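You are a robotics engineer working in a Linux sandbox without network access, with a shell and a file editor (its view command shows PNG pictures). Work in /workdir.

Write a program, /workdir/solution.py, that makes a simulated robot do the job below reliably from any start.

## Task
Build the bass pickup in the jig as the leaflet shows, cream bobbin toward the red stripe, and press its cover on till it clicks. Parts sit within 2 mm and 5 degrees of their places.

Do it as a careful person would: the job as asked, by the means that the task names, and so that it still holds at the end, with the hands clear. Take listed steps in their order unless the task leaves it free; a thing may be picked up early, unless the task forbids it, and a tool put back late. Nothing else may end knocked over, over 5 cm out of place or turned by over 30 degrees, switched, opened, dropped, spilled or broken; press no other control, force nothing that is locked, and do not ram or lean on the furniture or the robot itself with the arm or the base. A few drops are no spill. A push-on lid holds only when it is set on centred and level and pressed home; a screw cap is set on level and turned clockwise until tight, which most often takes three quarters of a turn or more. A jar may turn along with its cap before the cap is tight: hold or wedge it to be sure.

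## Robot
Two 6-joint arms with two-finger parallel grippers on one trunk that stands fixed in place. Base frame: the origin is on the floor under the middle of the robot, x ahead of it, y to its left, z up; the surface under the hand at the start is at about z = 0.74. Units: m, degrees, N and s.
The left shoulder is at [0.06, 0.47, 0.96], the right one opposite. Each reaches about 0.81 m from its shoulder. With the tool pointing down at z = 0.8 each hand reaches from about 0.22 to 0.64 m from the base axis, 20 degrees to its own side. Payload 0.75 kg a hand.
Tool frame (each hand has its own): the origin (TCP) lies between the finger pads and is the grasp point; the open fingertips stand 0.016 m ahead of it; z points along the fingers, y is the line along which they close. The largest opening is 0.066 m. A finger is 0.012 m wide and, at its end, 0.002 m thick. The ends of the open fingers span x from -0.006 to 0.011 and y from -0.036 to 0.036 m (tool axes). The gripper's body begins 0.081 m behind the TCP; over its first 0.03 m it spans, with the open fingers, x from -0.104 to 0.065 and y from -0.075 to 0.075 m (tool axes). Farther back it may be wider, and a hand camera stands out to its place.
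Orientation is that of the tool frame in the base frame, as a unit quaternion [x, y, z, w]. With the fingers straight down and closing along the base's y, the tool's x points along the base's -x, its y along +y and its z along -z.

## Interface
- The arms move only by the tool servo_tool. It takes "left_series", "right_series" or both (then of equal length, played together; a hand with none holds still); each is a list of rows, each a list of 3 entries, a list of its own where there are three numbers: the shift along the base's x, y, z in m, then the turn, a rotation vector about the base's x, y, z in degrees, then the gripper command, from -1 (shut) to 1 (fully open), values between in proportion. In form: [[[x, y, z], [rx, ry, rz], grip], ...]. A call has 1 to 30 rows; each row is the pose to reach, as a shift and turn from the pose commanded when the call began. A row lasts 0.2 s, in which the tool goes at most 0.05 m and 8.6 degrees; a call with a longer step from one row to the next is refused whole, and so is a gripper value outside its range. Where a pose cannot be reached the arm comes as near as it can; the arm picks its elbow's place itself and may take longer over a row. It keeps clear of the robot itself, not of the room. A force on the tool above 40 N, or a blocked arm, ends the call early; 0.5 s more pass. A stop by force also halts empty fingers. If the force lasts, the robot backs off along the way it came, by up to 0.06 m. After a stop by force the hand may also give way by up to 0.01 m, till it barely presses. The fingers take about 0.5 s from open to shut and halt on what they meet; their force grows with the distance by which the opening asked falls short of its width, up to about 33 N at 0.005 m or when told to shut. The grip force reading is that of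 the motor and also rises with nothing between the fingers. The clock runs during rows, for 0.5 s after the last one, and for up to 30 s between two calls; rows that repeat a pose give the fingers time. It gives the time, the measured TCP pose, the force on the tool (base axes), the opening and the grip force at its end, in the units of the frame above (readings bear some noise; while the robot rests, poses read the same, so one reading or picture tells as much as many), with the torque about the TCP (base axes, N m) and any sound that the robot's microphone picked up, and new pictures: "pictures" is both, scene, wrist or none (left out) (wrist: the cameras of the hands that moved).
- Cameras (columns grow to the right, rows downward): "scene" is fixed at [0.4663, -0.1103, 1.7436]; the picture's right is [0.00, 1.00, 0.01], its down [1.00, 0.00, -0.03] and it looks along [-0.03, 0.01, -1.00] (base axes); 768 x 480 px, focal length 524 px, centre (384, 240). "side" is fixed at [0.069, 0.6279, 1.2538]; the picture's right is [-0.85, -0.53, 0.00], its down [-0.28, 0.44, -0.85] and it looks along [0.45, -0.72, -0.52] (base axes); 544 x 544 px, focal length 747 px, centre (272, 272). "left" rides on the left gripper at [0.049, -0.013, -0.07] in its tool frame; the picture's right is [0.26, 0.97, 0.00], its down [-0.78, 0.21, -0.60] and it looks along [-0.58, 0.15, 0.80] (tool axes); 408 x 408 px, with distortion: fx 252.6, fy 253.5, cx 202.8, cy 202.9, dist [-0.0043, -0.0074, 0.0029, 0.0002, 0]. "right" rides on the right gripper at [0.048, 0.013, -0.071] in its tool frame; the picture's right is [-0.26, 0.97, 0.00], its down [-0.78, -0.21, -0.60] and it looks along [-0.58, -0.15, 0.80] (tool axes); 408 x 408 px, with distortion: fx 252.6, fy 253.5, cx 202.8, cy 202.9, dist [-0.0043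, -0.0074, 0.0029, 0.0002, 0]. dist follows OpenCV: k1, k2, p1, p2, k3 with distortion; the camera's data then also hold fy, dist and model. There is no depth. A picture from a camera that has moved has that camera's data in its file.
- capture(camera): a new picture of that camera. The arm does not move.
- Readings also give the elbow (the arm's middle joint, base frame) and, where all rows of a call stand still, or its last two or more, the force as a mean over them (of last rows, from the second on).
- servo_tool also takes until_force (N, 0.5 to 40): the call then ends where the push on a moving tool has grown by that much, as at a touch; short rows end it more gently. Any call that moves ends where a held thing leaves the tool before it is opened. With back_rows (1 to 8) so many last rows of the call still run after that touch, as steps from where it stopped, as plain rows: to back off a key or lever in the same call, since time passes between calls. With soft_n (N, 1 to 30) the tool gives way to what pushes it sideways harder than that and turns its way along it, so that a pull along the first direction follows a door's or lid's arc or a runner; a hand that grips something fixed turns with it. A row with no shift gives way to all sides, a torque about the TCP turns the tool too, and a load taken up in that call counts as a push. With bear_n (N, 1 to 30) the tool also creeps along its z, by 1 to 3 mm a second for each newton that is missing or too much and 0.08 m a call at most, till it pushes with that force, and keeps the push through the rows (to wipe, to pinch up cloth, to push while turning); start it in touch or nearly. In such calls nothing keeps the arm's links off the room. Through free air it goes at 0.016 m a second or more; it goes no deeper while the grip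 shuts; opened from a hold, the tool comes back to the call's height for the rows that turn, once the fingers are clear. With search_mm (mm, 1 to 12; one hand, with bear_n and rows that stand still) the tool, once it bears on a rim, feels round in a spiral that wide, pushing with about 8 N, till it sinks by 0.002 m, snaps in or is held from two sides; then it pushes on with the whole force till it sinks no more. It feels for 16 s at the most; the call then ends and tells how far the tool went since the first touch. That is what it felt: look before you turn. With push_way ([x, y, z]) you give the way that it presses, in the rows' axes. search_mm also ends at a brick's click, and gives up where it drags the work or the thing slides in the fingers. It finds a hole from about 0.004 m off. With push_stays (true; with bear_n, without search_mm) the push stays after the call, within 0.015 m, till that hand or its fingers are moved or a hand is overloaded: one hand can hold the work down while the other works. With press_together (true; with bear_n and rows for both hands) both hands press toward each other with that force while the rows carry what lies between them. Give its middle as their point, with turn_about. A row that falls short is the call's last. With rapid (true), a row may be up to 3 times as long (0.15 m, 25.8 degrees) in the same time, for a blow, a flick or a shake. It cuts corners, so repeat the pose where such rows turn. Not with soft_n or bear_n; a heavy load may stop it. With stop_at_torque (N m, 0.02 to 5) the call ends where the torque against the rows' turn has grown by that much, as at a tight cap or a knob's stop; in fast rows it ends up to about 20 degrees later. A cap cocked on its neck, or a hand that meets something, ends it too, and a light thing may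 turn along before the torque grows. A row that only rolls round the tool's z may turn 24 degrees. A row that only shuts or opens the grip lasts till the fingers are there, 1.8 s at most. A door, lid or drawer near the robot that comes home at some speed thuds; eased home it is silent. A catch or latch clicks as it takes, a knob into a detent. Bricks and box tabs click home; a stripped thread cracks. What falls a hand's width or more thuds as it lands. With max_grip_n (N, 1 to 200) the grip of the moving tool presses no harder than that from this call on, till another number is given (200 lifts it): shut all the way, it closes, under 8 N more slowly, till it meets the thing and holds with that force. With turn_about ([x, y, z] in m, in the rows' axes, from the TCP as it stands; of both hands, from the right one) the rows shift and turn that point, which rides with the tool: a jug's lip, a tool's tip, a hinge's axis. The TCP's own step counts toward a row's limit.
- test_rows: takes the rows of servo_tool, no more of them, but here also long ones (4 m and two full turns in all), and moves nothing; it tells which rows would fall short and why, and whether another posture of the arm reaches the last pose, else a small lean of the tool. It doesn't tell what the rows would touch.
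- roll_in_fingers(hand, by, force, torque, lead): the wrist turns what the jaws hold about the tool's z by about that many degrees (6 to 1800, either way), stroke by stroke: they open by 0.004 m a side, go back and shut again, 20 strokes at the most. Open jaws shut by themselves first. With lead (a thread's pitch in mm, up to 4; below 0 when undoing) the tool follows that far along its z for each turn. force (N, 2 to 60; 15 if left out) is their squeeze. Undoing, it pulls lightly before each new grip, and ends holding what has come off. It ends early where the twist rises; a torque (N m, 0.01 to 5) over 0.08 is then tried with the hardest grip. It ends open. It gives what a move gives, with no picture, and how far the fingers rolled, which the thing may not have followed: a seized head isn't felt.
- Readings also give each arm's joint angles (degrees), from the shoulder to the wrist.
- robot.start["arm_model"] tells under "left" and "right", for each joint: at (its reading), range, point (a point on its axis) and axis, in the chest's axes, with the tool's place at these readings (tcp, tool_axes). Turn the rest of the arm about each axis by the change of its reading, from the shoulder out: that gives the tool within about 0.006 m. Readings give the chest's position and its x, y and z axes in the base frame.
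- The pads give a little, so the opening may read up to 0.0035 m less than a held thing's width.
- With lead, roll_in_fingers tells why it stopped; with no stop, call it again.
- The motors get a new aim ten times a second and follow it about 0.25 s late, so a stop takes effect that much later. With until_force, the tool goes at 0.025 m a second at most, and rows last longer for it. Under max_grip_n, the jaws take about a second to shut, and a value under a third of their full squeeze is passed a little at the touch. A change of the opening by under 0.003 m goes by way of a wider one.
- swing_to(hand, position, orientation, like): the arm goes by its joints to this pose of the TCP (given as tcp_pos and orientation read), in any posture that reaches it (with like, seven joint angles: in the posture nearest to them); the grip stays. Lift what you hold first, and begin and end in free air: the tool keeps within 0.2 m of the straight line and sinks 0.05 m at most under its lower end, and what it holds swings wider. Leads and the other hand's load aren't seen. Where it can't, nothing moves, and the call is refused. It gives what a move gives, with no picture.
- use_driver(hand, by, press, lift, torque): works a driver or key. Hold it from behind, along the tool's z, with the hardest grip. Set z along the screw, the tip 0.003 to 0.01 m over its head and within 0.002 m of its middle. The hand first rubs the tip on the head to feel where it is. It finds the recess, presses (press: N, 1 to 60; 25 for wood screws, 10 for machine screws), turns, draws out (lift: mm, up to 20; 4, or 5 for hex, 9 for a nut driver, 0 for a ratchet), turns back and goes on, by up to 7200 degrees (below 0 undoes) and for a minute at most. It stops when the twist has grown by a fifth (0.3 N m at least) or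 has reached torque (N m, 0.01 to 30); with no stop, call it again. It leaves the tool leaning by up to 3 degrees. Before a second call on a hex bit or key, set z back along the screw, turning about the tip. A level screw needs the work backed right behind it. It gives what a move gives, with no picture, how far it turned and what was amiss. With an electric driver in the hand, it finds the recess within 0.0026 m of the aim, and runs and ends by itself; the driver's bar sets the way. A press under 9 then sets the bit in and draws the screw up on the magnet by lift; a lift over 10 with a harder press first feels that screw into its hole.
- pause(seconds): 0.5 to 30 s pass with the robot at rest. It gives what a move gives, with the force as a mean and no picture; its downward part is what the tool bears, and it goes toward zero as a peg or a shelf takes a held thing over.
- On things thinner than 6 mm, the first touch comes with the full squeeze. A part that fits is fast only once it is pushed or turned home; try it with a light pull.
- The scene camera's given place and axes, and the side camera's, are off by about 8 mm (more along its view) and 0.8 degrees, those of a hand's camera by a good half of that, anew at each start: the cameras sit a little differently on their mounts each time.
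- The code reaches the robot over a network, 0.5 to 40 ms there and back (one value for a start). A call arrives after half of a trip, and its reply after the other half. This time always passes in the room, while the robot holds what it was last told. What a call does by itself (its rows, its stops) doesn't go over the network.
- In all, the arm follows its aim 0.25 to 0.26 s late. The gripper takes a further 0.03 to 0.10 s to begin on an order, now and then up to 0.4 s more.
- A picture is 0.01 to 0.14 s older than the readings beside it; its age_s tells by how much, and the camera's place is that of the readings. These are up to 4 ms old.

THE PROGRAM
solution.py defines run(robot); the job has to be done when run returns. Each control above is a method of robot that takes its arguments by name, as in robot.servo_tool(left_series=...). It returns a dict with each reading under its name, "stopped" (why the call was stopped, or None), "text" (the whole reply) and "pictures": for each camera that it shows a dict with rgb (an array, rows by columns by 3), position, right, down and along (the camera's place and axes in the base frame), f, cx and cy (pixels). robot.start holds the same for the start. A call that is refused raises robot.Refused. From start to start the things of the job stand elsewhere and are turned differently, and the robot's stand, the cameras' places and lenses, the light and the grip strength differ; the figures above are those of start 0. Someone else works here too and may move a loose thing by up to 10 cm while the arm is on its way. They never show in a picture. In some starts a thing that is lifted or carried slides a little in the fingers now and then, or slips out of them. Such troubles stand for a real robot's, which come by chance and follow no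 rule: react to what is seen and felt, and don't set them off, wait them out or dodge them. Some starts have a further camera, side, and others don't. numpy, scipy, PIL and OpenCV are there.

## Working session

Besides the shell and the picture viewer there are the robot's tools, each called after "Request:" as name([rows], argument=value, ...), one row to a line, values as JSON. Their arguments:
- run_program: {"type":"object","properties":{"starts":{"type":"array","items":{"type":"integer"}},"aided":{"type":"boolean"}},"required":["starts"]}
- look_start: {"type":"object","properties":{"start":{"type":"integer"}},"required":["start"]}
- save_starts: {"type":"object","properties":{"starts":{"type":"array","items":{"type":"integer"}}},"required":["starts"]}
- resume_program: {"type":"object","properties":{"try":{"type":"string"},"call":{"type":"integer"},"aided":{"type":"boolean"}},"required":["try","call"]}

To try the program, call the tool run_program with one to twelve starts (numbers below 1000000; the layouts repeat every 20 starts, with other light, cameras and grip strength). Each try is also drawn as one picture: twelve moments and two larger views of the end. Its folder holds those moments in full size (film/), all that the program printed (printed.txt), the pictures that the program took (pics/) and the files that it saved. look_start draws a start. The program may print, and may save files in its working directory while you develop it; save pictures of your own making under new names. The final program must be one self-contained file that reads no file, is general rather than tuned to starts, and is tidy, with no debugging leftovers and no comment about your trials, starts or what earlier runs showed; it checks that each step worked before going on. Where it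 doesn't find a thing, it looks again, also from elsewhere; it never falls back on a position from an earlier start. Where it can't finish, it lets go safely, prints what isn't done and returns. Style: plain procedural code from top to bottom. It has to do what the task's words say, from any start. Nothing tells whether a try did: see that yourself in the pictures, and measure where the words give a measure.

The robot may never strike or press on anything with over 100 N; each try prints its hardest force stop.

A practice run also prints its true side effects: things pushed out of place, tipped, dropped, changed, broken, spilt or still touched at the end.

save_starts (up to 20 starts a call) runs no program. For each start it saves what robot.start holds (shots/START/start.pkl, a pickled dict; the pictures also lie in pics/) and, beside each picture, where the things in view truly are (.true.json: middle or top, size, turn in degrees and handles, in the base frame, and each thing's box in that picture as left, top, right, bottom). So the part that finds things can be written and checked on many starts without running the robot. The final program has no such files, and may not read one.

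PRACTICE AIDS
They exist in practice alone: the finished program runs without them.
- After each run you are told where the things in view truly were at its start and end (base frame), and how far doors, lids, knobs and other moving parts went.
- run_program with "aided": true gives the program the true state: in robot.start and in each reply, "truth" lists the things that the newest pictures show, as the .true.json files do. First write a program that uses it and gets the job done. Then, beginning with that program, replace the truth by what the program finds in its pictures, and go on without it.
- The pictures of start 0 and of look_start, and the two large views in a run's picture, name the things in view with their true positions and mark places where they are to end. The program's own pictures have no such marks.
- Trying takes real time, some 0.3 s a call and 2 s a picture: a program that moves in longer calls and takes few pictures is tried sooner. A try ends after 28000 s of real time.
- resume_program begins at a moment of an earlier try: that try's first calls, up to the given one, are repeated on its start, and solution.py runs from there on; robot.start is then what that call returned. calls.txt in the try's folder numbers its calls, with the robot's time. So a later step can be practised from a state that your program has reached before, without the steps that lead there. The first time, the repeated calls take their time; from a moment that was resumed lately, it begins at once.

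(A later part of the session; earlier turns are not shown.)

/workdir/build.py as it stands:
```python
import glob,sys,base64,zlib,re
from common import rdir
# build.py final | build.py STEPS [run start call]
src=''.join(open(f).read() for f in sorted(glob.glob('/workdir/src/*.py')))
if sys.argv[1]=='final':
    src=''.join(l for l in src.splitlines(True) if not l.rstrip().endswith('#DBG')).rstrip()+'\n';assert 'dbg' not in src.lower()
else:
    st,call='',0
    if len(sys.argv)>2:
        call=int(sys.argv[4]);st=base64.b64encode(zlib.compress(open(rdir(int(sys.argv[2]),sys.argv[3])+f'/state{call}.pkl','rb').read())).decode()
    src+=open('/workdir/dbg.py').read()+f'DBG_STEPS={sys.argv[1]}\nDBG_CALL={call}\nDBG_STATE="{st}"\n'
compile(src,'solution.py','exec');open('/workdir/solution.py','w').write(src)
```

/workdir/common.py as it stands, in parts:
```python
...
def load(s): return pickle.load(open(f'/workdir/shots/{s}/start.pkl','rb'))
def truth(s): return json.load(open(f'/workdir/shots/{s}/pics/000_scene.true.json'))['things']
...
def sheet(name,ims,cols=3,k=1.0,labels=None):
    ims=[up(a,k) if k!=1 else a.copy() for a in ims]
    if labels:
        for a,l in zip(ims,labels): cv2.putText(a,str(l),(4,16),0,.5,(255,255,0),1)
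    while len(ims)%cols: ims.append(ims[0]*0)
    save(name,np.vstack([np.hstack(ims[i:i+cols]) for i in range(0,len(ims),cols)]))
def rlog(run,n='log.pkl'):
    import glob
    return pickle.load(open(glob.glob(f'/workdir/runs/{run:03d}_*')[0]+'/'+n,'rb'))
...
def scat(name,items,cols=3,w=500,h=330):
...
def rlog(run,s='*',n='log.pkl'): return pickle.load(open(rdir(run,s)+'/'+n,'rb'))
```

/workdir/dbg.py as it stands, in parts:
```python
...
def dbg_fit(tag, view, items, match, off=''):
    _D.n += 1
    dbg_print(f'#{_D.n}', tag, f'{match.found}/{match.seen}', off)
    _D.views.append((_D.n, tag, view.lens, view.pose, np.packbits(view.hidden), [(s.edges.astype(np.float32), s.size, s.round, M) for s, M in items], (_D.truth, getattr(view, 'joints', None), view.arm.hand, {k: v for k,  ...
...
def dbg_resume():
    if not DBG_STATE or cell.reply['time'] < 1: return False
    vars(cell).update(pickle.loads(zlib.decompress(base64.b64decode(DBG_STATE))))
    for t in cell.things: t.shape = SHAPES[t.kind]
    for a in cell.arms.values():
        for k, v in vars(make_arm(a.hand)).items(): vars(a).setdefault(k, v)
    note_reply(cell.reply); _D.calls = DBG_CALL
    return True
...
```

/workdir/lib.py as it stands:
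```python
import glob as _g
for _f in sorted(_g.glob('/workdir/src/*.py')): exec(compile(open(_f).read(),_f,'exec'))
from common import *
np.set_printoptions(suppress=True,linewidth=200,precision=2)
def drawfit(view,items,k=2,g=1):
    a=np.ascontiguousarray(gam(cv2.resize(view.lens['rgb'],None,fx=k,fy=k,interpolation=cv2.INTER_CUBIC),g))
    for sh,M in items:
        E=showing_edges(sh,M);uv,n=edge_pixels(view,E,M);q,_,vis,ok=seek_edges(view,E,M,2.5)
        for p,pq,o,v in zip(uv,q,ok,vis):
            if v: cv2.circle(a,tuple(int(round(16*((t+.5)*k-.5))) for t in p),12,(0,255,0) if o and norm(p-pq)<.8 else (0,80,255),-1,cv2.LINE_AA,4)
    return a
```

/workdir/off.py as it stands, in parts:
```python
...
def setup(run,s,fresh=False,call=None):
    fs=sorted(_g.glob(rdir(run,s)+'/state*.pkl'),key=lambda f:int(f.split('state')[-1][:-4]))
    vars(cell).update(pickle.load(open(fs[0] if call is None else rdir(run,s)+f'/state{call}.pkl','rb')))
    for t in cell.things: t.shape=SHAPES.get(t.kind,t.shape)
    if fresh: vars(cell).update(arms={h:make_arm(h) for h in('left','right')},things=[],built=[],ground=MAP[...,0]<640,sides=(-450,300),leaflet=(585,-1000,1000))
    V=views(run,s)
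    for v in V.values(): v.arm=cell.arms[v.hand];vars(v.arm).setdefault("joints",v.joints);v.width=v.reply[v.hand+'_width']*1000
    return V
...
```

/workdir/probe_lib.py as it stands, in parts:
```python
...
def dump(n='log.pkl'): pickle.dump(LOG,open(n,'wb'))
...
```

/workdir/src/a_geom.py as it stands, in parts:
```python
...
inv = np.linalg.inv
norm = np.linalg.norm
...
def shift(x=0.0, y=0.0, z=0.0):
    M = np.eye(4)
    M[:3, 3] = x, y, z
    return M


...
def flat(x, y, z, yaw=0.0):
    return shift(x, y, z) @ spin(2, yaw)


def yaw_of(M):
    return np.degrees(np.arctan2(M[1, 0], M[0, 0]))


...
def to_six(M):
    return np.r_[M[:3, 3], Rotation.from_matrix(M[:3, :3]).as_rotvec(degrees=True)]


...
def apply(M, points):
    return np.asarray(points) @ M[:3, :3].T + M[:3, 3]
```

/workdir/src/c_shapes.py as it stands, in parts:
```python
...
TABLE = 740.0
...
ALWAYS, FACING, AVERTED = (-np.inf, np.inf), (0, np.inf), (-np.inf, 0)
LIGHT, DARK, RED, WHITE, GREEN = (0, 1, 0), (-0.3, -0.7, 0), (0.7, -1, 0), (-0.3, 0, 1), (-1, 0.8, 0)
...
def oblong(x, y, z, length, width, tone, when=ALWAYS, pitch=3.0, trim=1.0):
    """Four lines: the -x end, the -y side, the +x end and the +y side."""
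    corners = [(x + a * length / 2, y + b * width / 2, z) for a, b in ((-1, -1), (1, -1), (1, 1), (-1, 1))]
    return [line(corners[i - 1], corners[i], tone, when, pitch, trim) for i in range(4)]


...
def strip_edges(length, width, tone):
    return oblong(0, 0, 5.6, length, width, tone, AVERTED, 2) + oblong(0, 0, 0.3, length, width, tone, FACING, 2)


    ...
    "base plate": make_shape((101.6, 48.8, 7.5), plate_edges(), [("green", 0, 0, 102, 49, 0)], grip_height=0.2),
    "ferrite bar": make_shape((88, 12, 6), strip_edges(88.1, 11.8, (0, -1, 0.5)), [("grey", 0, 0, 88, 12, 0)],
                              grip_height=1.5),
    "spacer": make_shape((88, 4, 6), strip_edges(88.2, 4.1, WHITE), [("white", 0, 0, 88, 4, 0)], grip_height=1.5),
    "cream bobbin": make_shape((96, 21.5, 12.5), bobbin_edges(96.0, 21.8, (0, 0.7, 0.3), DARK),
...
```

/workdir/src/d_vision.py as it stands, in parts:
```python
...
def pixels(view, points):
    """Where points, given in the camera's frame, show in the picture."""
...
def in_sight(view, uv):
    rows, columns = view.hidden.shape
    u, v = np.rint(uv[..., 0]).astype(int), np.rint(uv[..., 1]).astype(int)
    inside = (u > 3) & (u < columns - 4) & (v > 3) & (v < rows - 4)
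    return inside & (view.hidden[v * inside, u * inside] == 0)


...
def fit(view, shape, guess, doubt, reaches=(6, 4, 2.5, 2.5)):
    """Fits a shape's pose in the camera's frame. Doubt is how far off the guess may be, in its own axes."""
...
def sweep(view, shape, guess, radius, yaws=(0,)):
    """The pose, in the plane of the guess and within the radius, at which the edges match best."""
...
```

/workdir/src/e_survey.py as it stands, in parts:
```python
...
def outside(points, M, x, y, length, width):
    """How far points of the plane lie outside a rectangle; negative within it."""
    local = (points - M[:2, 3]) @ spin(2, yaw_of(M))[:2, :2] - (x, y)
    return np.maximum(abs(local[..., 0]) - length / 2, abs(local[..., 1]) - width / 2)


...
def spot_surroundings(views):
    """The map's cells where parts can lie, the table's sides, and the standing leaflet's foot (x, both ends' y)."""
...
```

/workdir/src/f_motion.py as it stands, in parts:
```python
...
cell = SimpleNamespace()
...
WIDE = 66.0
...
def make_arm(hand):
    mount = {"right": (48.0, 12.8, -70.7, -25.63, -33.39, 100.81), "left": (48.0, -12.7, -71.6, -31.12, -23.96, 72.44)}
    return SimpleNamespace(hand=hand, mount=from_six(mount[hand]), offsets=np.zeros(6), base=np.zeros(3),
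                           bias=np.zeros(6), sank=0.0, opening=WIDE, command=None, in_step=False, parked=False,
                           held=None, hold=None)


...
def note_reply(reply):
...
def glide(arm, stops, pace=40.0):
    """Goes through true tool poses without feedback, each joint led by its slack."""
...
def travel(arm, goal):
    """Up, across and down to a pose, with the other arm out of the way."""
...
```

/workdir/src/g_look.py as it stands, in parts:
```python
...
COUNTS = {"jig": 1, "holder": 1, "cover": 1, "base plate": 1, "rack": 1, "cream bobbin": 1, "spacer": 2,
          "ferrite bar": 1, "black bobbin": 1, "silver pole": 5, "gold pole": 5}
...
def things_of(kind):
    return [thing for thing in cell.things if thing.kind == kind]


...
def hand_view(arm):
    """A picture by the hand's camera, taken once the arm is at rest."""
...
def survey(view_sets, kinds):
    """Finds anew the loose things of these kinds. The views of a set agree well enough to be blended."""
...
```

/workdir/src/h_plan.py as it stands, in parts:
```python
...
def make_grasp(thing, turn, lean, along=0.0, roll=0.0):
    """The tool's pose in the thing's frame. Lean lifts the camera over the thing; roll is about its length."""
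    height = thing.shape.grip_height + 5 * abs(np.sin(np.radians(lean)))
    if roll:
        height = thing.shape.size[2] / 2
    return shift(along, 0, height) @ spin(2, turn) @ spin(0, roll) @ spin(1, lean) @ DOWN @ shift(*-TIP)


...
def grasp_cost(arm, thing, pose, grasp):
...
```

```bash
cd /workdir && cat refit.py off.py sv.py lg.sh common.py; ls; ls runs | tail -20
```

```text
from off import *
def refit(builder,p0,sig,obs,rnd=False,names=None,doubt=(20,20,20,6,6,6)):
    """obs: list of (view,pose); builder(p)->edges list"""
    p=np.array(p0,float);p0=p.copy()
    for it in range(3):
        H=np.diag(1/np.square(sig));g=H@(p0-p);n=0;rs=[]
        E0=np.vstack(builder(p));D=[(np.vstack(builder(p+1e-6*e))[:,:3]-E0[:,:3])/1e-6 for e in np.eye(len(p))]
        sh=SimpleNamespace(edges=np.c_[E0,np.arange(len(E0))],round=False,size=0)
        for v,M in obs:
            m=fit(v,sh,M,doubt,(3,2.5,2))
            if m.share<.6: continue
            E=showing_edges(sh,m.pose);sp,nn,seen,f=seek_edges(v,E,m.pose,2);idx=E[:,-1].astype(int)
            u=pixels(v,apply(m.pose,E[:,:3]));miss=((sp-u)*nn).sum(1);w=f/(1+(miss/.4)**2)/.3
            A=np.vstack([pixel_slopes(v,E[:,:3],nn,m.pose)*w[:,None],np.diag(1/np.array(doubt))])
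            B=np.array([((pixels(v,apply(m.pose,E[:,:3]+.01*d[idx]))-u)*nn).sum(1)/.01 for d in D]).T*w[:,None];B=np.vstack([B,np.zeros((6,len(p)))])
            r=np.r_[miss*w,-to_six(inv(M)@m.pose)/doubt]
            Pn=np.linalg.pinv(A);B-=A@(Pn@B);H+=B.T@B;g+=B.T@r;n+=1;rs.append(np.median(abs(miss[f])))
        p=p+np.linalg.solve(H,g)
    print(n,'views, med',np.mean(rs).round(3),*[f'{nm}={a:.2f}±{b:.2f}' for nm,a,b in zip(names.split(),p,np.sqrt(np.diag(inv(H))))]);return p
def collect(runs,pat,size=None):
    out=[]
    for run,ss in runs:
        for s in ss:
            out+=[(v,v.items[0][1]) for v in views(run,s).values() if re.match(pat,v.tag) and (size is None or v.items[0][0].size[0]==size)]
    return out
from sv import *
import glob as _g
def setup(run,s,fresh=False,call=None):
    fs=sorted(_g.glob(rdir(run,s)+'/state*.pkl'),key=lambda f:int(f.split('state')[-1][:-4]))
    vars(cell).update(pickle.load(open(fs[0] if call is None else rdir(run,s)+f'/state{call}.pkl','rb')))
    for t in cell.things: t.shape=SHAPES.get(t.kind,t.shape)
    if fresh: vars(cell).update(arms={h:make_arm(h) for h in('left','right')},things=[],built=[],ground=MAP[...,0]<640,sides=(-450,300),leaflet=(585,-1000,1000))
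    V=views(run,s)
    for v in V.values(): v.arm=cell.arms[v.hand];vars(v.arm).setdefault("joints",v.joints);v.width=v.reply[v.hand+'_width']*1000
    return V
def uniq(V,pat):
    out={}
    for v in V.values():
        if re.match(pat,v.tag): out.setdefault(v.reply['time'] if v.tag not in('fingers','survey','cal') else v.joints.tobytes(),v)
    return list(out.values())
import lib
for k in ('dbg_fit','dbg_survey','dbg_print','dbg_cal','dbg_mark'): setattr(lib,k,lambda *a:0)
# sv.py RUN START 'regex or a-b or n,n' cols scale [crop x0,y0,x1,y1]
from lib import *
import sys,re
def views(run,s):
    out={}
    for n,tag,lens,pose,hid,items,tr in rlog(run,s,'views.pkl'):
        v=make_view(lens);v.pose=pose;v.hidden=np.unpackbits(hid)[:v.hidden.size].reshape(v.hidden.shape);v.tag=tag;v.truth,v.joints,v.hand,v.reply=tr
        v.items=[(SimpleNamespace(edges=e.astype(float),size=sz,round=r),M) for e,sz,r,M in items];out[n]=v
    return out
if __name__=='__main__':
    V=views(int(sys.argv[1]),sys.argv[2]);a=sys.argv[3];k=float(sys.argv[5])
    if re.fullmatch(r'[\d,-]+',a): ns=[n for p in a.split(',') for n in range(int(p.split('-')[0]),int(p.split('-')[-1])+1) if n in V]
    else: ns=[n for n in V if re.match(a,V[n].tag)]
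    x0,y0,x1,y1=[int(k*int(t)) for t in (sys.argv[6] if len(sys.argv)>6 else '0,0,408,408').split(',')]
    ims=[]
    for n in ns:
        v=V[n];im=drawfit(v,v.items,k,.75)
        ims.append((im if im.shape[0]==im.shape[1] else cv2.resize(im,(int(408*k),)*2,interpolation=cv2.INTER_AREA))[y0:y1,x0:x1])
    sheet('a',ims,int(sys.argv[4]),1,[f'{n} {V[n].tag}' for n in ns])
# lg.sh RUN START [from-regex] : log after the first mark
sed -n "/${3:-MARK}/,\$p" runs/$(printf %03d $1)_start$2/log.txt | grep -vE '^ |Traceback' | sed 's/array//g; s/  */ /g; s/\[ /[/g; s/ \]/]/g' | cut -c1-${W:-170}
import pickle, json, numpy as np, cv2
from PIL import Image
def load(s): return pickle.load(open(f'/workdir/shots/{s}/start.pkl','rb'))
def truth(s): return json.load(open(f'/workdir/shots/{s}/pics/000_scene.true.json'))['things']
def save(n,a): Image.fromarray(np.clip(a,0,255).astype(np.uint8)).save(f'/workdir/v/{n}.png')
def up(a,k,m=cv2.INTER_CUBIC): return cv2.resize(a,None,fx=k,fy=k,interpolation=m)
def proj(c,P):
    d=np.asarray(P,float)-c['position']
    z=d@c['along']; x=d@c['right']/z; y=d@c['down']/z
    if 'dist' in c:
        k1,k2,p1,p2,k3=c['dist']; r=x*x+y*y; s=1+k1*r+k2*r*r+k3*r**3
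        x,y=x*s+2*p1*x*y+p2*(r+2*x*x), y*s+p1*(r+2*y*y)+2*p2*x*y
    return np.stack([c['f']*x+c['cx'],c.get('fy',c['f'])*y+c['cy']],-1)
def rect(c,z,x0=0.25,x1=0.72,y0=-0.52,y1=0.42,res=0.0018):
    xs=np.arange(x1,x0,-res); ys=np.arange(y1,y0,-res)
    X,Y=np.meshgrid(xs,ys,indexing='ij')
    uv=proj(c,np.stack([X,Y,X*0+z],-1)).astype(np.float32)
    return cv2.remap(c['rgb'],uv[...,0]-.5,uv[...,1]-.5,cv2.INTER_CUBIC)
def sheet(name,ims,cols=3,k=1.0,labels=None):
    ims=[up(a,k) if k!=1 else a.copy() for a in ims]
    if labels:
        for a,l in zip(ims,labels): cv2.putText(a,str(l),(4,16),0,.5,(255,255,0),1)
    while len(ims)%cols: ims.append(ims[0]*0)
    save(name,np.vstack([np.hstack(ims[i:i+cols]) for i in range(0,len(ims),cols)]))
def rlog(run,n='log.pkl'):
    import glob
    return pickle.load(open(glob.glob(f'/workdir/runs/{run:03d}_*')[0]+'/'+n,'rb'))
def bytag(run): return {l['tag']:l for l in rlog(run)}
def pic(l): return l['r']['pictures'][l['h']]
def gam(a,g=0.6): return (255*(a/255.)**g).astype(np.uint8)
def plot(name,series,w=1500,h=170):
    out=[]
    for lab,ys in series:
        a=np.full((h,w,3),255,np.uint8);ys=[np.asarray(y,float) for y in ys];lo=min(np.nanmin(y) for y in ys);hi=max(np.nanmax(y) for y in ys)+1e-9
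        for y,col in zip(ys,[(0,0,200),(220,0,0),(0,150,0),(200,140,0),(150,0,150),(0,150,150)]):
            P=np.c_[np.linspace(50,w-5,len(y)),h-8-(y-lo)/(hi-lo)*(h-16)];P=P[np.isfinite(P[:,1])]
            cv2.polylines(a,[(P*16).astype(np.int32)],False,col,1,cv2.LINE_AA,4)
        if lo<0<hi: z=int(h-8+lo/(hi-lo)*(h-16)); a[z,50::3]=150
        for t,y in((f'{hi:.2f}',14),(f'{lo:.2f}',h-6),(lab,h//2)): cv2.putText(a,t,(2,y),0,.42,(0,0,0),1)
        a[-1]=0;out.append(a)
    save(name,np.vstack(out))
def scat(name,items,cols=3,w=500,h=330):
    out=[]
    for lab,sets in items:
        a=np.full((h,w,3),255,np.uint8);X=np.concatenate([s[0] for s in sets]);Y=np.concatenate([s[1] for s in sets])
        x0,x1,y0,y1=X.min(),X.max()+1e-9,Y.min(),Y.max()+1e-9
        fx=lambda x:int(10+(x-x0)/(x1-x0)*(w-20));fy=lambda y:int(h-10-(y-y0)/(y1-y0)*(h-20))
        cv2.line(a,(fx(0),0),(fx(0),h),(200,200,200));cv2.line(a,(0,fy(0)),(w,fy(0)),(200,200,200))
        for (xs,ys),col in zip(sets,[(0,0,200),(220,0,0),(0,150,0),(200,140,0),(150,0,150),(0,150,150)]):
            for x,y in zip(xs,ys): cv2.circle(a,(fx(x),fy(y)),1,col,-1)
        cv2.putText(a,f'{lab} x[{x0:.2f},{x1:.2f}] y[{y0:.2f},{y1:.2f}]',(4,14),0,.45,(0,0,0),1);a[-1]=0;a[:,-1]=0;out.append(a)
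    sheet(name,out,cols)
def rdir(run,s='*'):
    import glob
    return sorted(glob.glob(f'/workdir/runs/{run:03d}_start{s}' ) or glob.glob(f'/workdir/runs/{run:03d}_*'))[0]
def rlog(run,s='*',n='log.pkl'): return pickle.load(open(rdir(run,s)+'/'+n,'rb'))
b4.pkl
build.py
common.py
dbg.py
jig4.pkl
jig4b.pkl
lg.sh
lib.py
off.py
pics
probe_lib.py
r5.pkl
refit.py
runs
sh.py
shapes_dev.py
shots
solution.py
src
st8.npz
st9.npz
start0
sv.py
t1.py
t10.py
t11.py
t12.py
t13.py
t14.py
t15.py
t16.py
t17.py
t18.py
t19.py
t2.py
t20.py
t21.py
t22.py
t23.py
t24.py
t25.py
t26.py
t27.py
t28.py
t29.py
t3.py
t30.py
t31.py
t4.py
t5.py
t6.py
t7.py
t8.py
t9.py
v
views4.pkl
vis0.py
012_start7
013_start1
013_start3
013_start7
014_start1
014_start16
014_start3
014_start7
014_start9
015_start0
015_start16
015_start17
015_start22
015_start35
015_start5
015_start8
015_start9
016_start1
016_start17
016_start3
```

```bash
cd /workdir && W=170 ./lg.sh 16 3 | sed -n 1,400p | grep -v "survey 0/0" | grep -v " cal [0-9]" | grep -v fingers | head -120
```

```text
[87 t164] MARK base plate
[91 t191] #87 locate base plate 79/82 [([0.34, -0.41, 1.53, 4.61, 0.5 , 0.35]), ([-0.49, 4.62, 1. , 755.54])]
[91 t191] plan base plate 2.5 right [-7. 0. 16. -19. 0. 179.] [477. -86. 756. 0. 0. 90.] True
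[94 t196] #88 locate base plate 95/96 [([0.04, 0.24, -0.23, -4.3 , -0.66, -0.18]), ([0.16, 0.32, 1. , 755.33])]
[97 t198] #89 locate base plate 91/93 [([-0.38, 0.1 , 0.14, -0.27, 0.09, 0.02]), ([0.07, 0.05, 1. , 755.47])]
[99 t201] gripped 48.0 12.4 [0.15 0.15 0.41 -0.07 0.18 -0.09]
[103 t206] #90 hold base plate 33/65 [1.18 0.09 0.29 -0.36 7.28 1.32]
[103 t206] #91 jig 25/30 [0.24 -0.1 0.73 0.02 -0.01 0.16]
[105 t208] st [0.72 0.32 1.51 0.22 -0.15 -0.17] z22.4 lead [-2.51 0.37] F [7.4, 3.7, -2.8] w 48.0
[107 t209] #92 hold base plate 59/66 [-1.6 -0.24 -1.03 -0.16 1.72 -1.59]
[107 t209] #93 jig 84/92 [-0. -0.23 0.69 0.08 -0.05 -0.03]
[108 t209] st [0.73 0.13 2.12 0.02 0.2 0.28] z21.8 lead [-0.07 0.31] F [1.6, 2.0, 0.7] w 48.0
[109 t210] st [-0.19 -0.1 0. -0.08 0.22 -0.29] z23.9 lead [-1.2 -1.59] F [-5.6, -3.6, -0.1] w 48.0
[110 t211] st [0.65 0.48 0.29 -0.16 -0.04 -0.17] z23.6 lead [-1.28 -0.57] F [-1.7, -0.7, -1.0] w 48.0
[111 t212] st [0.02 0.36 1.06 0.25 -0.24 0.36] z22.8 lead [-0.1 -1.49] F [-7.1, -4.8, 1.6] w 48.0
[112 t212] st [-0. 0.07 1.16 0.25 -0.05 0.23] z22.7 lead [-2.55 -0.56] F [5.9, 4.0, -2.7] w 48.0
[113 t213] st [-0. 0.07 0.96 0.25 -0.05 0.23] z22.9 lead [-2.6 -0.6] F [4.5, 3.3, -3.9] w 48.0
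[114 t214] st [-0.09 0.43 -0.17 0.09 -0.01 0.08] z24.1 lead [-2.62 -0.6] F [7.7, 5.2, -3.1] w 48.0
[115 t214] st [-0.66 -0.72 -0.61 -0.15 0.21 0.21] z24.5 lead [-0.85 -0.68] F [0.5, -0.3, 0.0] w 48.0
[116 t215] st [0.74 0.72 -0.27 0.07 -0.26 -0.38] z24.2 lead [-0.56 -0.71] F [-4.2, -2.8, 0.3] w 48.2
[117 t216] st [0.48 1.28 0.07 0.33 -0.26 0.03] z23.8 lead [-0.88 -0.6] F [-3.2, -2.7, 0.2] w 48.0
[118 t217] st [0.15 0.23 1.26 0.09 -0.17 0.05] z21.1 lead [0.04 -0.62] F [-5.5, -4.2, 2.1] w 48.0
[119 t217] st [-0.1 -0.1 -0.53 -0.06 -0.01 0.08] z20.1 lead [-0.09 -0.59] F [-5.1, -4.5, 2.6] w 48.0
[120 t218] st [-0.41 -0.32 -1.42 -0.16 0.09 0.02] z20.0 lead [-0.04 -0.69] F [-3.0, -2.9, 2.6] w 48.0
[121 t219] st [-0.61 -0.52 -1.4 -0.16 0.09 0.02] z19.9 lead [0.03 -0.69] F [-4.7, -4.0, 4.0] w 48.2
[122 t219] st [-0.48 -0.77 -1.4 -0.16 0.09 0.02] z19.8 lead [0.07 -0.63] F [-2.3, -2.5, 3.9] w 48.2
[123 t220] st [-0.29 -0.31 -0.89 -0.08 0.01 0.] z19.2 lead [0.18 -0.66] F [-7.0, -4.1, 6.6] w 48.2
[124 t221] st [-0.59 -0.7 -1.4 -0.08 0.01 0.] z19.1 lead [-0.5 0.25] F [0.5, 0.8, 7.2] w 48.2
[125 t222] st [-0.67 -0.72 -1.51 -0.16 -0.07 -0.01] z19.1 lead [-0.48 0.39] F [2.8, 1.4, 9.5] w 48.2
[125 t222] insert True
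[127 t223] #94 hold base plate 54/68 [-2.42 -0.09 1.07 0.1 0.64 0.01]
[127 t223] #95 jig 103/107 [-0.19 -0.05 -0.2 0.1 0.06 -0.]
[132 t228] #96 jig 148/152 [0.16 0.16 0.21 0.07 -0.08 0.07]
[132 t228] #97 seated base plate 63/82 [0.35 -0.78 3.02 0.36 0.6 0.06]
[132 t228] MARK ferrite bar
[136 t234] #98 locate ferrite bar 59/98 [([0.25, 0.06, -1.85, -0.02, 1. , 0.63]), ([-1. , -0.01, 1. , 752.15])]
[136 t234] plan ferrite bar 1.5 right [-7. 0. 17. -19. 0. 179.] [479. -85. 758. 0. 0. 90.] True
[139 t240] #99 locate ferrite bar 69/98 [([-1.04, -1.58, 13.9 , -0.04, -17.29, -2.72]), ([16.07, 0.32, 0.96, 766.07])]
[142 t242] #100 locate ferrite bar 56/98 [([5.62, -1.09, 3.7 , -0.01, 8.2 , 1.28]), ([8.07, 0.03, 0.99, 771.19])]
[144 t244] st [-0.89 0.34 0.3 -0.07 0.35 -0.02] z33.4 lead [-0.7 -0.4] F [2.8, 0.3, 0.1] w 20.400000000000002
[145 t244] st [0.41 0.32 0.38 -0.13 -0.05 -0.09] z33.3 lead [-0.67 -0.4] F [-1.6, -1.4, 0.2] w 20.400000000000002
[146 t246] gripped 0.0 0.0 [-0.12 -0.34 0.29 0.03 0.21 0.24]
[150 t250] #101 hold ferrite bar 6/46 [1.84 -0.02 0.17 0.04 -0.47 -0.14]
[150 t250] #102 jig 103/124 [0.19 -0. 0.08 -0.01 0.1 -0.04]
[152 t252] st [-0.98 0.46 0.53 -0.12 0.18 0.12] z28.9 lead [-1.51 -0.4] F [1.9, 1.4, 0.0] w 0.0
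[153 t253] st [1.46 -0.4 0.55 0.04 -0.3 -0.01] z28.9 lead [-0.72 -0.43] F [-3.7, -3.6, -0.8] w 0.0
[154 t253] st [0.89 -0.39 0.55 0.04 0.04 -0.14] z28.9 lead [-0.77 -0.32] F [-1.5, -1.3, 1.2] w 0.0
[156 t254] #103 hold ferrite bar 9/44 [-1.83 -0.31 -0.38 0.15 1.83 -0.49]
[156 t254] #104 jig 88/106 [-0.25 0.14 -0.01 -0.04 0.1 0.06]
[157 t255] st [0.93 0.53 4.14 0.47 -0.03 -0.22] z23.9 lead [-2.72 1.43] F [6.5, 5.9, -1.9] w 0.0
[158 t256] st [2.46 0.91 4.12 0.38 -0.61 -0.12] z23.9 lead [-2.9 -0.39] F [-0.7, 0.1, -2.8] w 0.0
[159 t257] st [0.02 0.95 3.29 0.15 -0.24 0.25] z24.8 lead [-3.09 -0.4] F [1.3, 0.7, -1.2] w 0.0
[160 t257] st [-0.01 0.85 1.19 0.15 -0.06 0.1] z26.8 lead [-3.2 -0.39] F [1.4, 1.6, -3.5] w 0.0
[161 t258] st [-1.48 0.26 0.19 -0.58 -0.1 -0.14] z27.9 lead [-1.3 -0.45] F [-3.8, -1.8, 0.6] w 0.0
[162 t259] st [-0.64 1.14 0.54 -0.25 -0.27 -0.08] z27.5 lead [-1.3 -0.41] F [-2.4, -1.6, -0.5] w 0.0
[163 t259] st [0.12 -0.39 0.47 -0.01 -0.02 -0.22] z27.6 lead [-1.3 -0.41] F [0.0, 0.1, 0.8] w 0.0
[164 t260] st [0.54 0.01 0.47 -0.01 -0.22 0.09] z27.6 lead [-2.63 -0.34] F [1.8, 2.8, -2.3] w 0.0
[165 t261] st [-0.74 -0.74 -0.05 -0.18 0.12 0.05] z28.1 lead [-1.32 -0.4] F [-2.9, -1.4, -1.4] w 0.0
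[166 t262] st [1.54 1.72 0.73 0.46 -0.53 -0.12] z27.3 lead [-1.32 -0.36] F [-5.6, -3.8, 0.2] w 0.0
[167 t262] st [-1.39 -0.34 -2.18 -0.17 0.28 0.07] z28.0 lead [-0.45 -0.34] F [-0.6, -1.0, 1.8] w 0.0
[168 t263] st [0.46 -0.42 -1.29 -0.1 -0.29 -0.] z27.8 lead [-0.34 -0.41] F [-4.1, -3.4, 1.6] w 0.0
[169 t264] st [-0.62 -0.98 -1.21 -0.17 0.11 0.13] z27.5 lead [-1.15 0.54] F [3.3, 2.3, 0.3] w 0.0
[170 t265] st [0.53 0.38 0.31 -0.09 -0.12 -0.06] z25.7 lead [-0.28 -0.22] F [-3.1, -3.2, 2.3] w 0.0
[171 t265] st [0.48 0.27 2.24 0.24 -0.27 -0.17] z21.9 lead [-0.28 -0.26] F [-6.9, -5.8, 1.4] w 0.0
[172 t266] st [-0.54 -1.02 -1.25 -0.17 0.13 -0.03] z21.7 lead [-1.32 0.83] F [4.9, 2.3, 1.5] w 0.0
[173 t267] st [-0.32 -0.6 -0.29 -0.09 0.05 -0.04] z20.5 lead [-0.45 0.] F [0.0, 1.0, 3.1] w 0.0
[174 t268] st [-0.34 -0.62 -1.06 -0.17 0.13 -0.03] z20.4 lead [-0.46 -0.01] F [3.1, 2.2, 6.8] w 0.0
[175 t268] st [-0.24 -0.48 -0.93 -0. 0.13 -0.03] z20.3 lead [-0.37 -0.1] F [-2.3, -2.1, 6.7] w 0.0
[175 t268] insert True
[177 t269] #105 hold ferrite bar 8/44 [-0.41 0.21 0.22 -0.35 -1.65 0.31]
[177 t269] #106 jig 84/103 [-0.1 -0.17 -0.05 -0.05 0.02 -0.07]
[182 t274] #107 jig 187/242 [0.38 0.13 -0.05 -0. -0.03 0.08]
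[182 t274] #108 seated ferrite bar 16/98 [-0.66 0.91 3.04 -0.32 0.98 0.02]
[182 t274] MARK spacer
[186 t281] #109 locate spacer 90/92 [([1.41, -0.93, -8.11, -0.13, -0.03, -0.08]), ([0.03, -0.14, 1. , 731.89])]
<run_path>.Trouble: no hand can get at the spacer

[186 t281] MARK end
```

```bash
cd /workdir && rm -f v/a.png; cat lib.py; python sv.py 16 3 89,94,97,99,100,108 3 1.3
```

```text
import glob as _g
for _f in sorted(_g.glob('/workdir/src/*.py')): exec(compile(open(_f).read(),_f,'exec'))
from common import *
np.set_printoptions(suppress=True,linewidth=200,precision=2)
def drawfit(view,items,k=2,g=1):
    a=np.ascontiguousarray(gam(cv2.resize(view.lens['rgb'],None,fx=k,fy=k,interpolation=cv2.INTER_CUBIC),g))
    for sh,M in items:
        E=showing_edges(sh,M);uv,n=edge_pixels(view,E,M);q,_,vis,ok=seek_edges(view,E,M,2.5)
        for p,pq,o,v in zip(uv,q,ok,vis):
            if v: cv2.circle(a,tuple(int(round(16*((t+.5)*k-.5))) for t in p),12,(0,255,0) if o and norm(p-pq)<.8 else (0,80,255),-1,cv2.LINE_AA,4)
    return a
```

View /workdir/v/a.png

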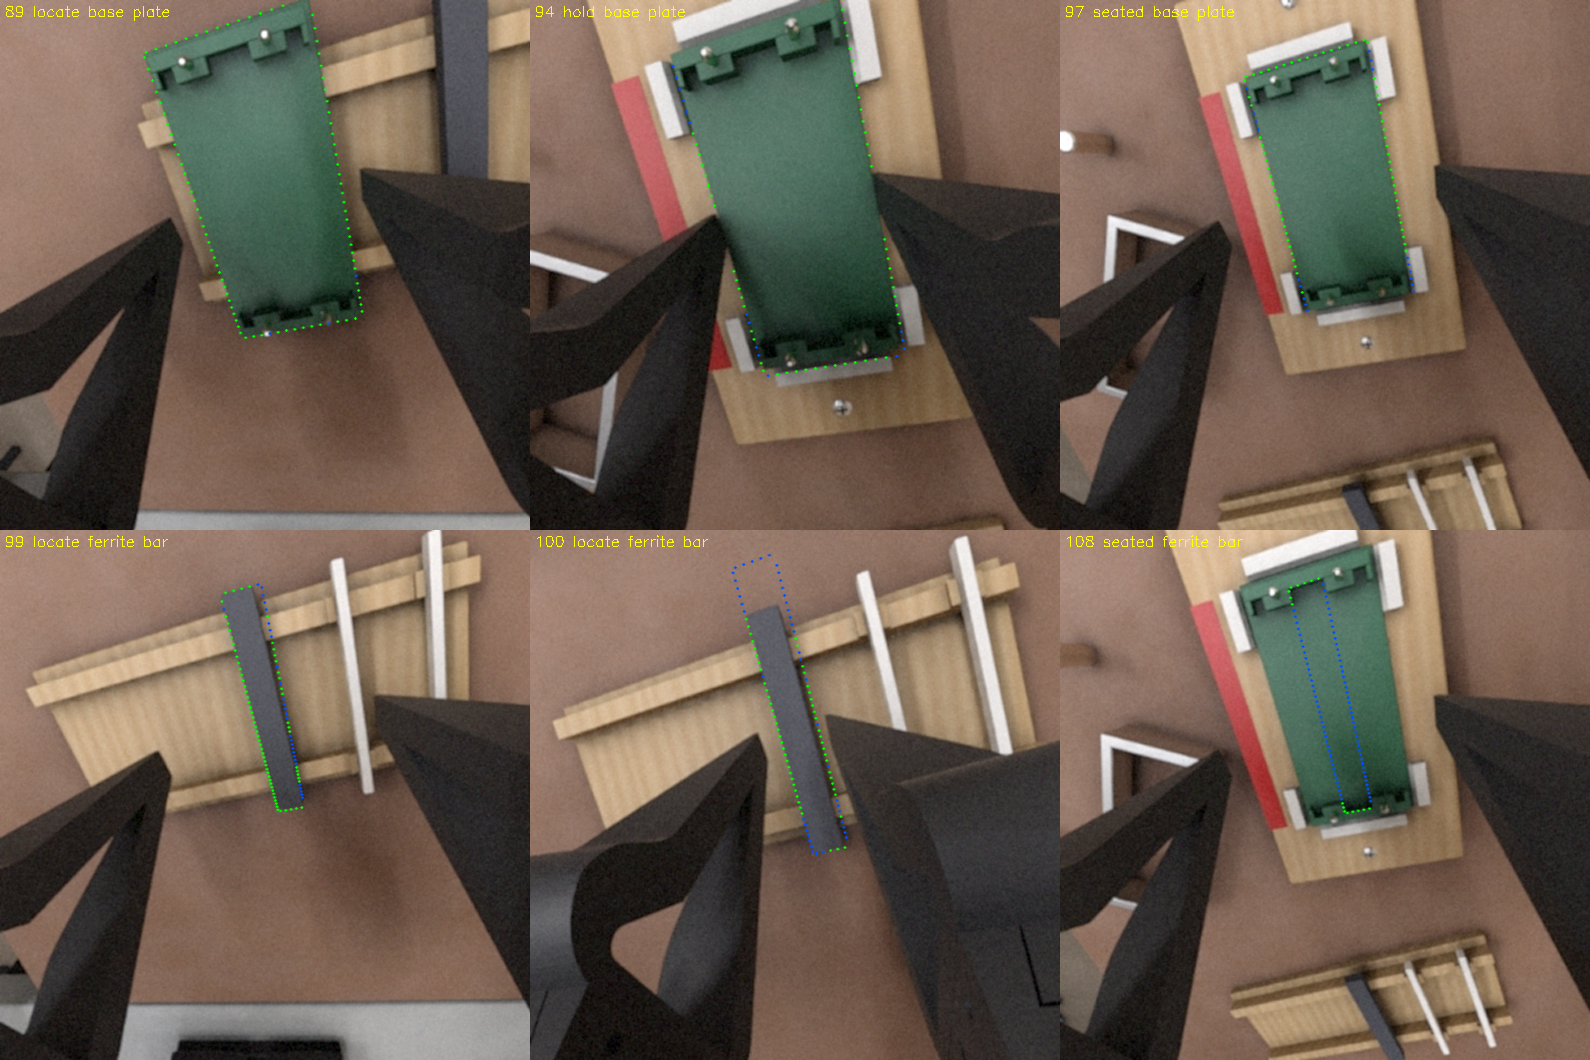

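```bash
cd /workdir && rm -f v/a.png; cat > t32.py <<'E'
from refit import *
for t in truth(3): print({k:v for k,v in t.items() if k not in('box',)})
V=setup(16,3)
a=V[99].lens['rgb'];b=V[89].lens['rgb'];c=V[98].lens['rgb']
sheet('a',[gam(up(x,4),.7) for x in (a[0:130,150:350],a[120:250,130:330],b[0:130,90:290],b[170:300,140:340])],2)
E
python t32.py; cat t31.py; ls /tmp/cal*.pkl
```

```text
{'name': 'pickup base plate', 'centre': [0.395, -0.305, 0.762], 'size': [0.102, 0.049, 0.016], 'yaw': -81.0, 'tilt': 0, 'foot_top_z': [0.754, 0.769]}
{'name': 'ferrite bar', 'centre': [0.456, -0.295, 0.757], 'size': [0.088, 0.012, 0.006], 'yaw': -81.0, 'tilt': 0, 'foot_top_z': [0.754, 0.76]}
{'name': 'spacer strip', 'centre': [0.491, -0.29, 0.757], 'size': [0.088, 0.004, 0.006], 'yaw': -81.0, 'tilt': 0, 'foot_top_z': [0.754, 0.76]}
{'name': 'spacer strip', 'centre': [0.522, -0.285, 0.757], 'size': [0.088, 0.004, 0.006], 'yaw': -81.0, 'tilt': 0, 'foot_top_z': [0.754, 0.76]}
{'name': 'cream bobbin', 'centre': [0.471, 0.057, 0.746], 'size': [0.096, 0.021, 0.013], 'yaw': -16.0, 'tilt': 0, 'foot_top_z': [0.74, 0.753]}
{'name': 'gold pole piece', 'centre': [0.568, 0.022, 0.752], 'size': [0.01, 0.009, 0.024], 'yaw': -80.0, 'tilt': 0, 'foot_top_z': [0.74, 0.763]}
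{'name': 'gold pole piece', 'centre': [0.29, -0.12, 0.752], 'size': [0.01, 0.009, 0.024], 'yaw': -165.0, 'tilt': 0, 'foot_top_z': [0.74, 0.763]}
{'name': 'gold pole piece', 'centre': [0.446, 0.183, 0.752], 'size': [0.01, 0.009, 0.024], 'yaw': 165.0, 'tilt': 0, 'foot_top_z': [0.74, 0.763]}
{'name': 'gold pole piece', 'centre': [0.305, -0.04, 0.752], 'size': [0.01, 0.009, 0.024], 'yaw': -30.0, 'tilt': 0, 'foot_top_z': [0.74, 0.763]}
{'name': 'gold pole piece', 'centre': [0.439, 0.105, 0.752], 'size': [0.01, 0.009, 0.024], 'yaw': -60.0, 'tilt': 0, 'foot_top_z': [0.74, 0.763]}
{'name': 'black bobbin', 'centre': [0.549, 0.211, 0.746], 'size': [0.096, 0.021, 0.013], 'yaw': 44.0, 'tilt': 0, 'foot_top_z': [0.74, 0.753]}
{'name': 'silver pole piece', 'centre': [0.564, 0.116, 0.752], 'size': [0.01, 0.009, 0.024], 'yaw': -106.0, 'tilt': 0, 'foot_top_z': [0.74, 0.763]}
{'name': 'silver pole piece', 'centre': [0.296, 0.152, 0.752], 'size': [0.01, 0.009, 0.024], 'yaw': -92.0, 'tilt': 0, 'foot_top_z': [0.74, 0.763]}
{'name': 'silver pole piece', 'centre': [0.45, 0.21, 0.752], 'size': [0.01, 0.009, 0.024], 'yaw': 36.0, 'tilt': 0, 'foot_top_z': [0.74, 0.763]}
{'name': 'silver pole piece', 'centre': [0.282, 0.049, 0.752], 'size': [0.01, 0.009, 0.024], 'yaw': -101.0, 'tilt': 0, 'foot_top_z': [0.74, 0.763]}
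{'name': 'silver pole piece', 'centre': [0.369, -0.041, 0.752], 'size': [0.01, 0.009, 0.024], 'yaw': 35.0, 'tilt': 0, 'foot_top_z': [0.74, 0.763]}
from off import *
import multiprocessing as mp,time
cv2.setNumThreads(1)
def one(s):
    c,A,S=pickle.load(open(f'/tmp/cal{s}.pkl','rb'));vars(cell).update(c);t0=time.time()
    cell.ground,sides,lf=spot_surroundings(A);out=f'{s} {sides} {np.round(lf)} ';T=truth(s)
    for t in cell.things[:2]:t.state='fixed'
    COUNTS['silver pole']=COUNTS['gold pole']=6
    survey([A],COUNTS)
    for k in cell.things[2:]:
        d=[norm(k.pose[:2,3]-np.array(t['centre'][:2])*1000) for t in T if k.kind in t['name']]
        out+=f"{k.kind[:2]}{'L'*int(k.shape.size[0]==23.5)}{k.score:.2f}{'' if min(d or [0])<16 else k.pose[:2,3].round()} "
    return out+f'{time.time()-t0:.0f}s\n'
if __name__=='__main__':
    with mp.Pool(2) as p: print(''.join(p.map(one,(0,22,5,8,9,16,17,35))))
/tmp/cal0.pkl
/tmp/cal16.pkl
/tmp/cal17.pkl
/tmp/cal22.pkl
/tmp/cal35.pkl
/tmp/cal5.pkl
/tmp/cal8.pkl
/tmp/cal9.pkl
```

View /workdir/v/a.png

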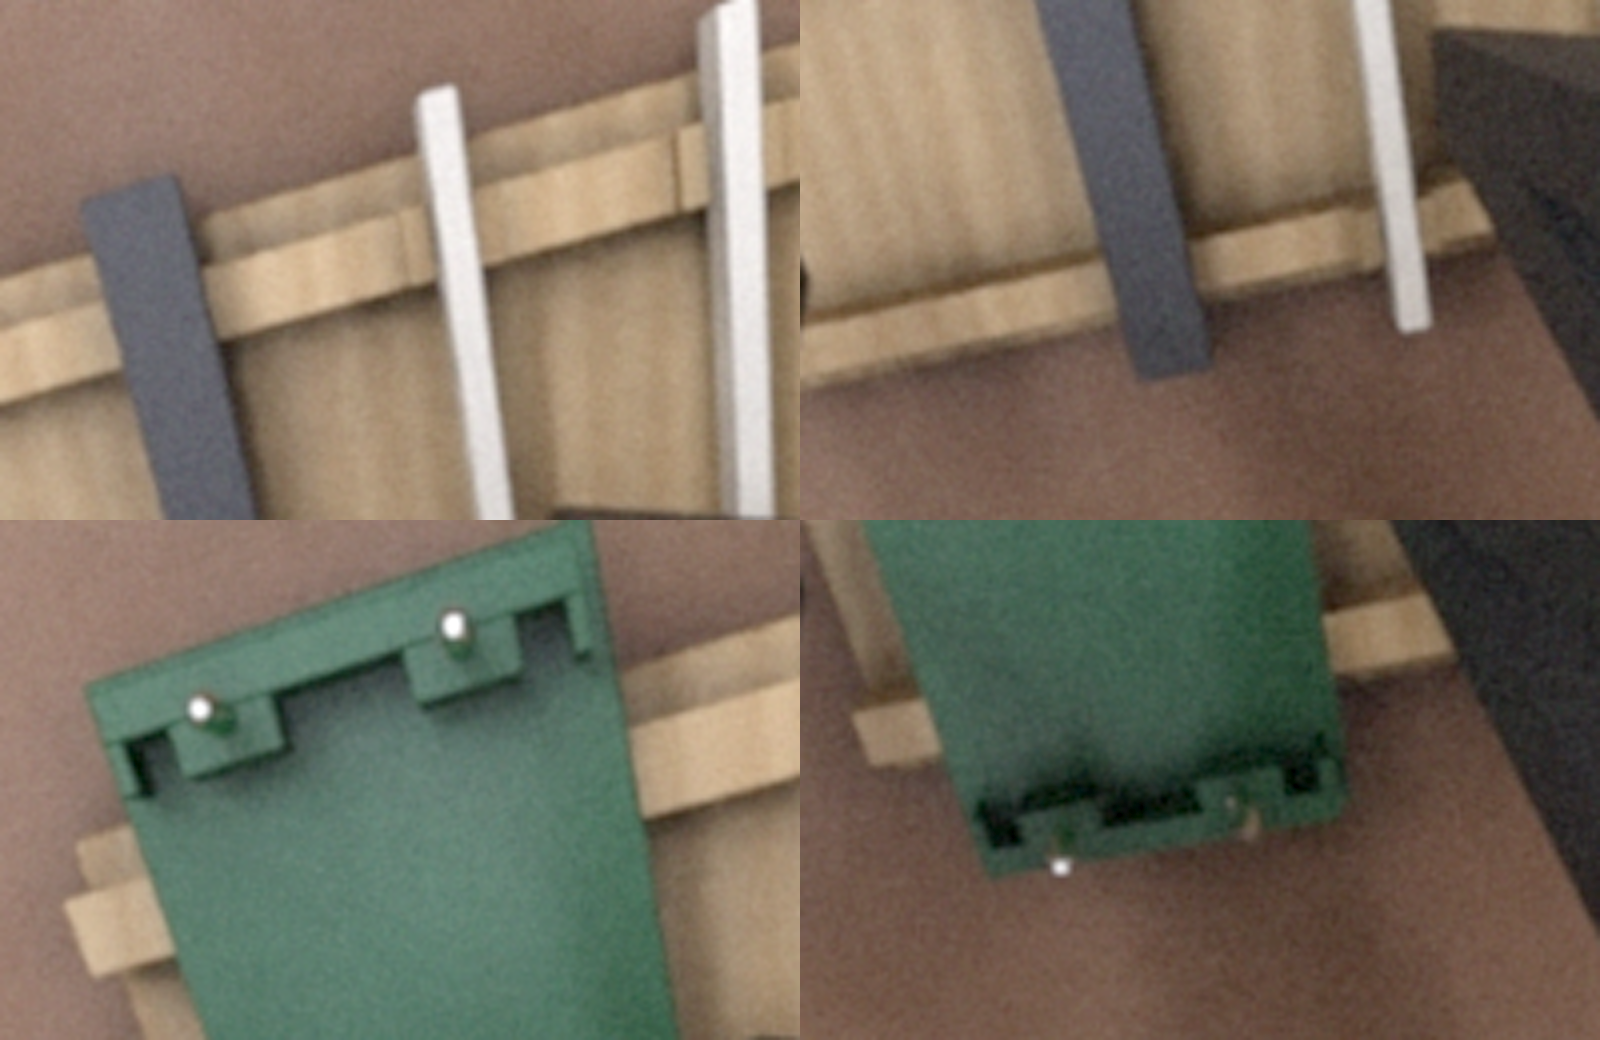

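```bash
cd /workdir && rm -f v/a.png; cat > t33.py <<'E'
from common import *
S=sum([rlog(16,s,'steer.pkl') for s in (1,3,17)],[])
print(len(S))
lead=np.array([s[3] for s in S]);dq=np.array([s[5]-s[4] for s in S]);step=np.array([s[2] for s in S])
h=np.array([s[1]=='right' for s in S])
it=[]
for j in range(6):
    ok=abs(dq[:,j])<.8
    it.append((f'q{j}',[(lead[ok&h,j],dq[ok&h,j])]+([(lead[ok&~h,j],dq[ok&~h,j])] if (~h).any() else [])))
scat('a',it)
E
python t33.py
```

```text
72
```

View /workdir/v/a.png

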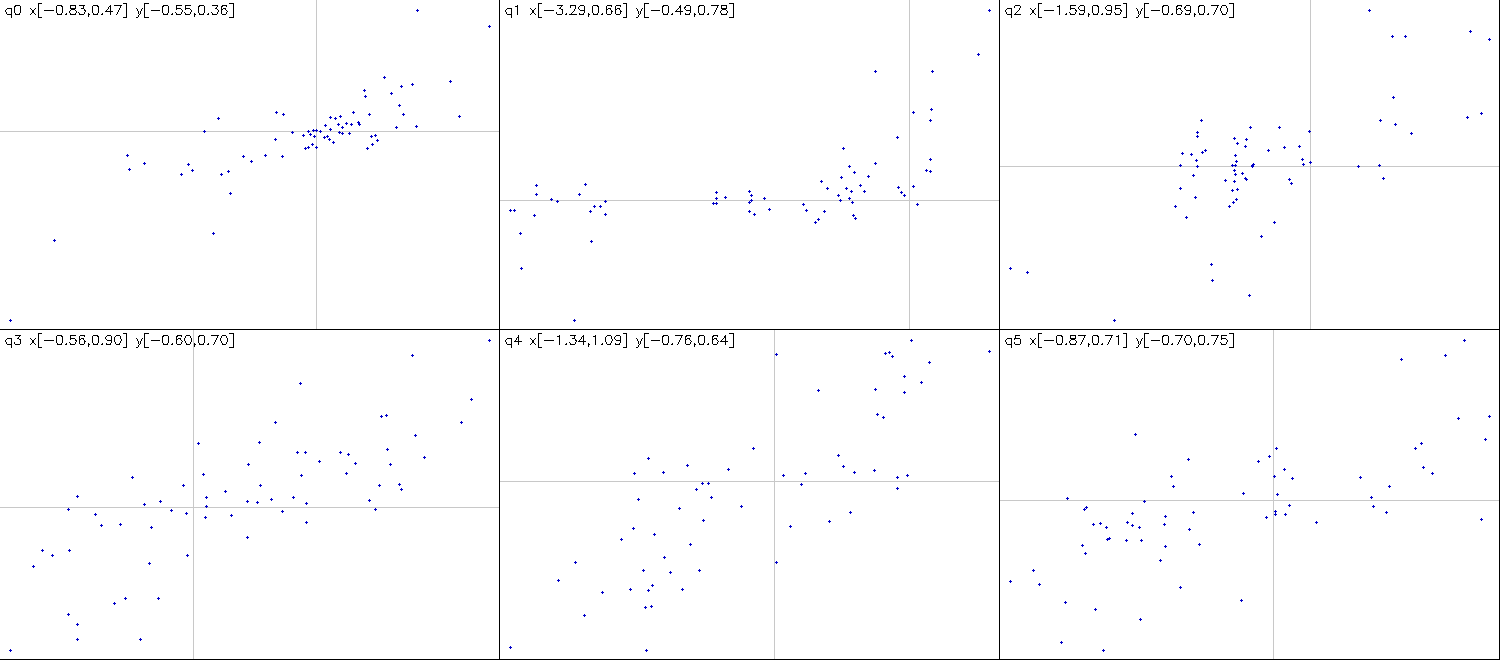

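```bash
cd /workdir && cat > t34.py <<'E'
from refit import *
OBS={}
for s in (0,22,5,8,9,16,17,35):
    c,A,S=pickle.load(open(f'/tmp/cal{s}.pkl','rb'));vars(cell).update(c)
    cell.ground,sides,lf=spot_surroundings(A);T=truth(s)
    for t in cell.things[:2]:t.state='fixed'
    survey([A],COUNTS)
    for t in cell.things[2:]:
        tr=[q for q in T if t.kind in q['name'] and norm(t.pose[:2,3]-np.array(q['centre'][:2])*1000)<16]
        if not tr or tr[0]['tilt']>1: continue
        z=tr[0]['foot_top_z'][0]*1000
        if abs(z-t.pose[2,3])>3: print(s,t.kind,z,t.pose[2,3]);continue
        for v in A:
            M=inv(v.pose)@t.pose
            if norm(M[:3,3])<260 and in_sight(v,pixels(v,apply(M,t.shape.edges[:,:3]))).mean()>.95:
                OBS.setdefault(t.kind,[]).append((v,M))
print({k:len(v) for k,v in OBS.items()})
pickle.dump(OBS,open('/tmp/obs.pkl','wb'))
E
time python t34.py
```

```text
0 spacer 754.0 739.9981703974211
0 spacer 754.0 739.9999235376903
9 spacer 754.0 739.999164003871
17 spacer 754.0 739.9984139437847
17 spacer 754.0 740.0001133537039
35 spacer 754.0 739.9981135937746
{'silver pole': 48, 'gold pole': 52, 'cream bobbin': 1, 'base plate': 2}
real	1m49.985s
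user	2m31.699s
sys	0m3.892s
```

```bash
cd /workdir && python - <<'E'
import re
p='src/c_shapes.py';s=open(p).read()
s=s.replace('strip_edges(88.1, 11.8, (0, -1, 0.5))','strip_edges(88.0, 12.0, (-0.3, -0.8, 0.9))').replace('strip_edges(88.2, 4.1, WHITE)','strip_edges(88.0, 4.0, WHITE)')
s=s.replace('oblong(0, 0, 5.6, length, width, tone, AVERTED, 2) + oblong(0, 0, 0.3,','oblong(0, 0, 6, length, width, tone, AVERTED, 2) + oblong(0, 0, 0,')
open(p,'w').write(s)
p='build.py';s=open(p).read()
s=s.replace("compile(src,","import os\nif os.environ.get('X'): src+=open(os.environ['X']).read()\ncompile(src,")
open(p,'w').write(s)
E
cat > x_collect.py <<'E'

def _run(robot):
    vars(cell).update(robot=robot, arms={hand: make_arm(hand) for hand in ("left", "right")})
    note_reply(robot.start); assert dbg_resume()
    rack = things_of('rack')[0]
    for kind in ('base plate','ferrite bar','spacer','black bobbin','cream bobbin','cover','silver pole','gold pole'):
        t = min(things_of(kind), key=lambda t: t.pose[0,3])
        if outside(t.pose[:2,3], rack.pose,0,0,180,80) < 0: t.pose[2,3] = TABLE+14
        for lean in (5, 28):
            opts = [(grasp_cost(a,t,t.pose,g),a,g) for a in cell.arms.values() for g in [make_grasp(t,turn,lean) for turn in range(0,360,30 if t.shape.round else 180)]]
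            c,arm,g = min(opts,key=lambda o:o[0])
            if c == np.inf: continue
            arm.opening = WIDE
            travel(arm, shift(z=45) @ t.pose @ g)
            for h in (t.shape.size[2]-t.shape.grip_height+12, t.shape.size[2]-t.shape.grip_height+3, 0):
                v = hand_view(arm)
                m = fit(v, t.shape, sweep(v, t.shape, inv(v.pose)@t.pose, 12, (-3,0,3)), (4,4,.5,.3,.3,3), (8,5,3,2.5,2))
                dbg_fit('col '+kind, v, [(t.shape,m.pose)], m, [to_six(inv(t.pose)@v.pose@m.pose)])
                P = v.pose@m.pose; t.pose = flat(P[0,3],P[1,3],t.pose[2,3],yaw_of(P))
                if h: glide(arm,[shift(z=h)@t.pose@g],10)
E
X=x_collect.py python build.py 0 16 3 87
```

```text
(no output)
```

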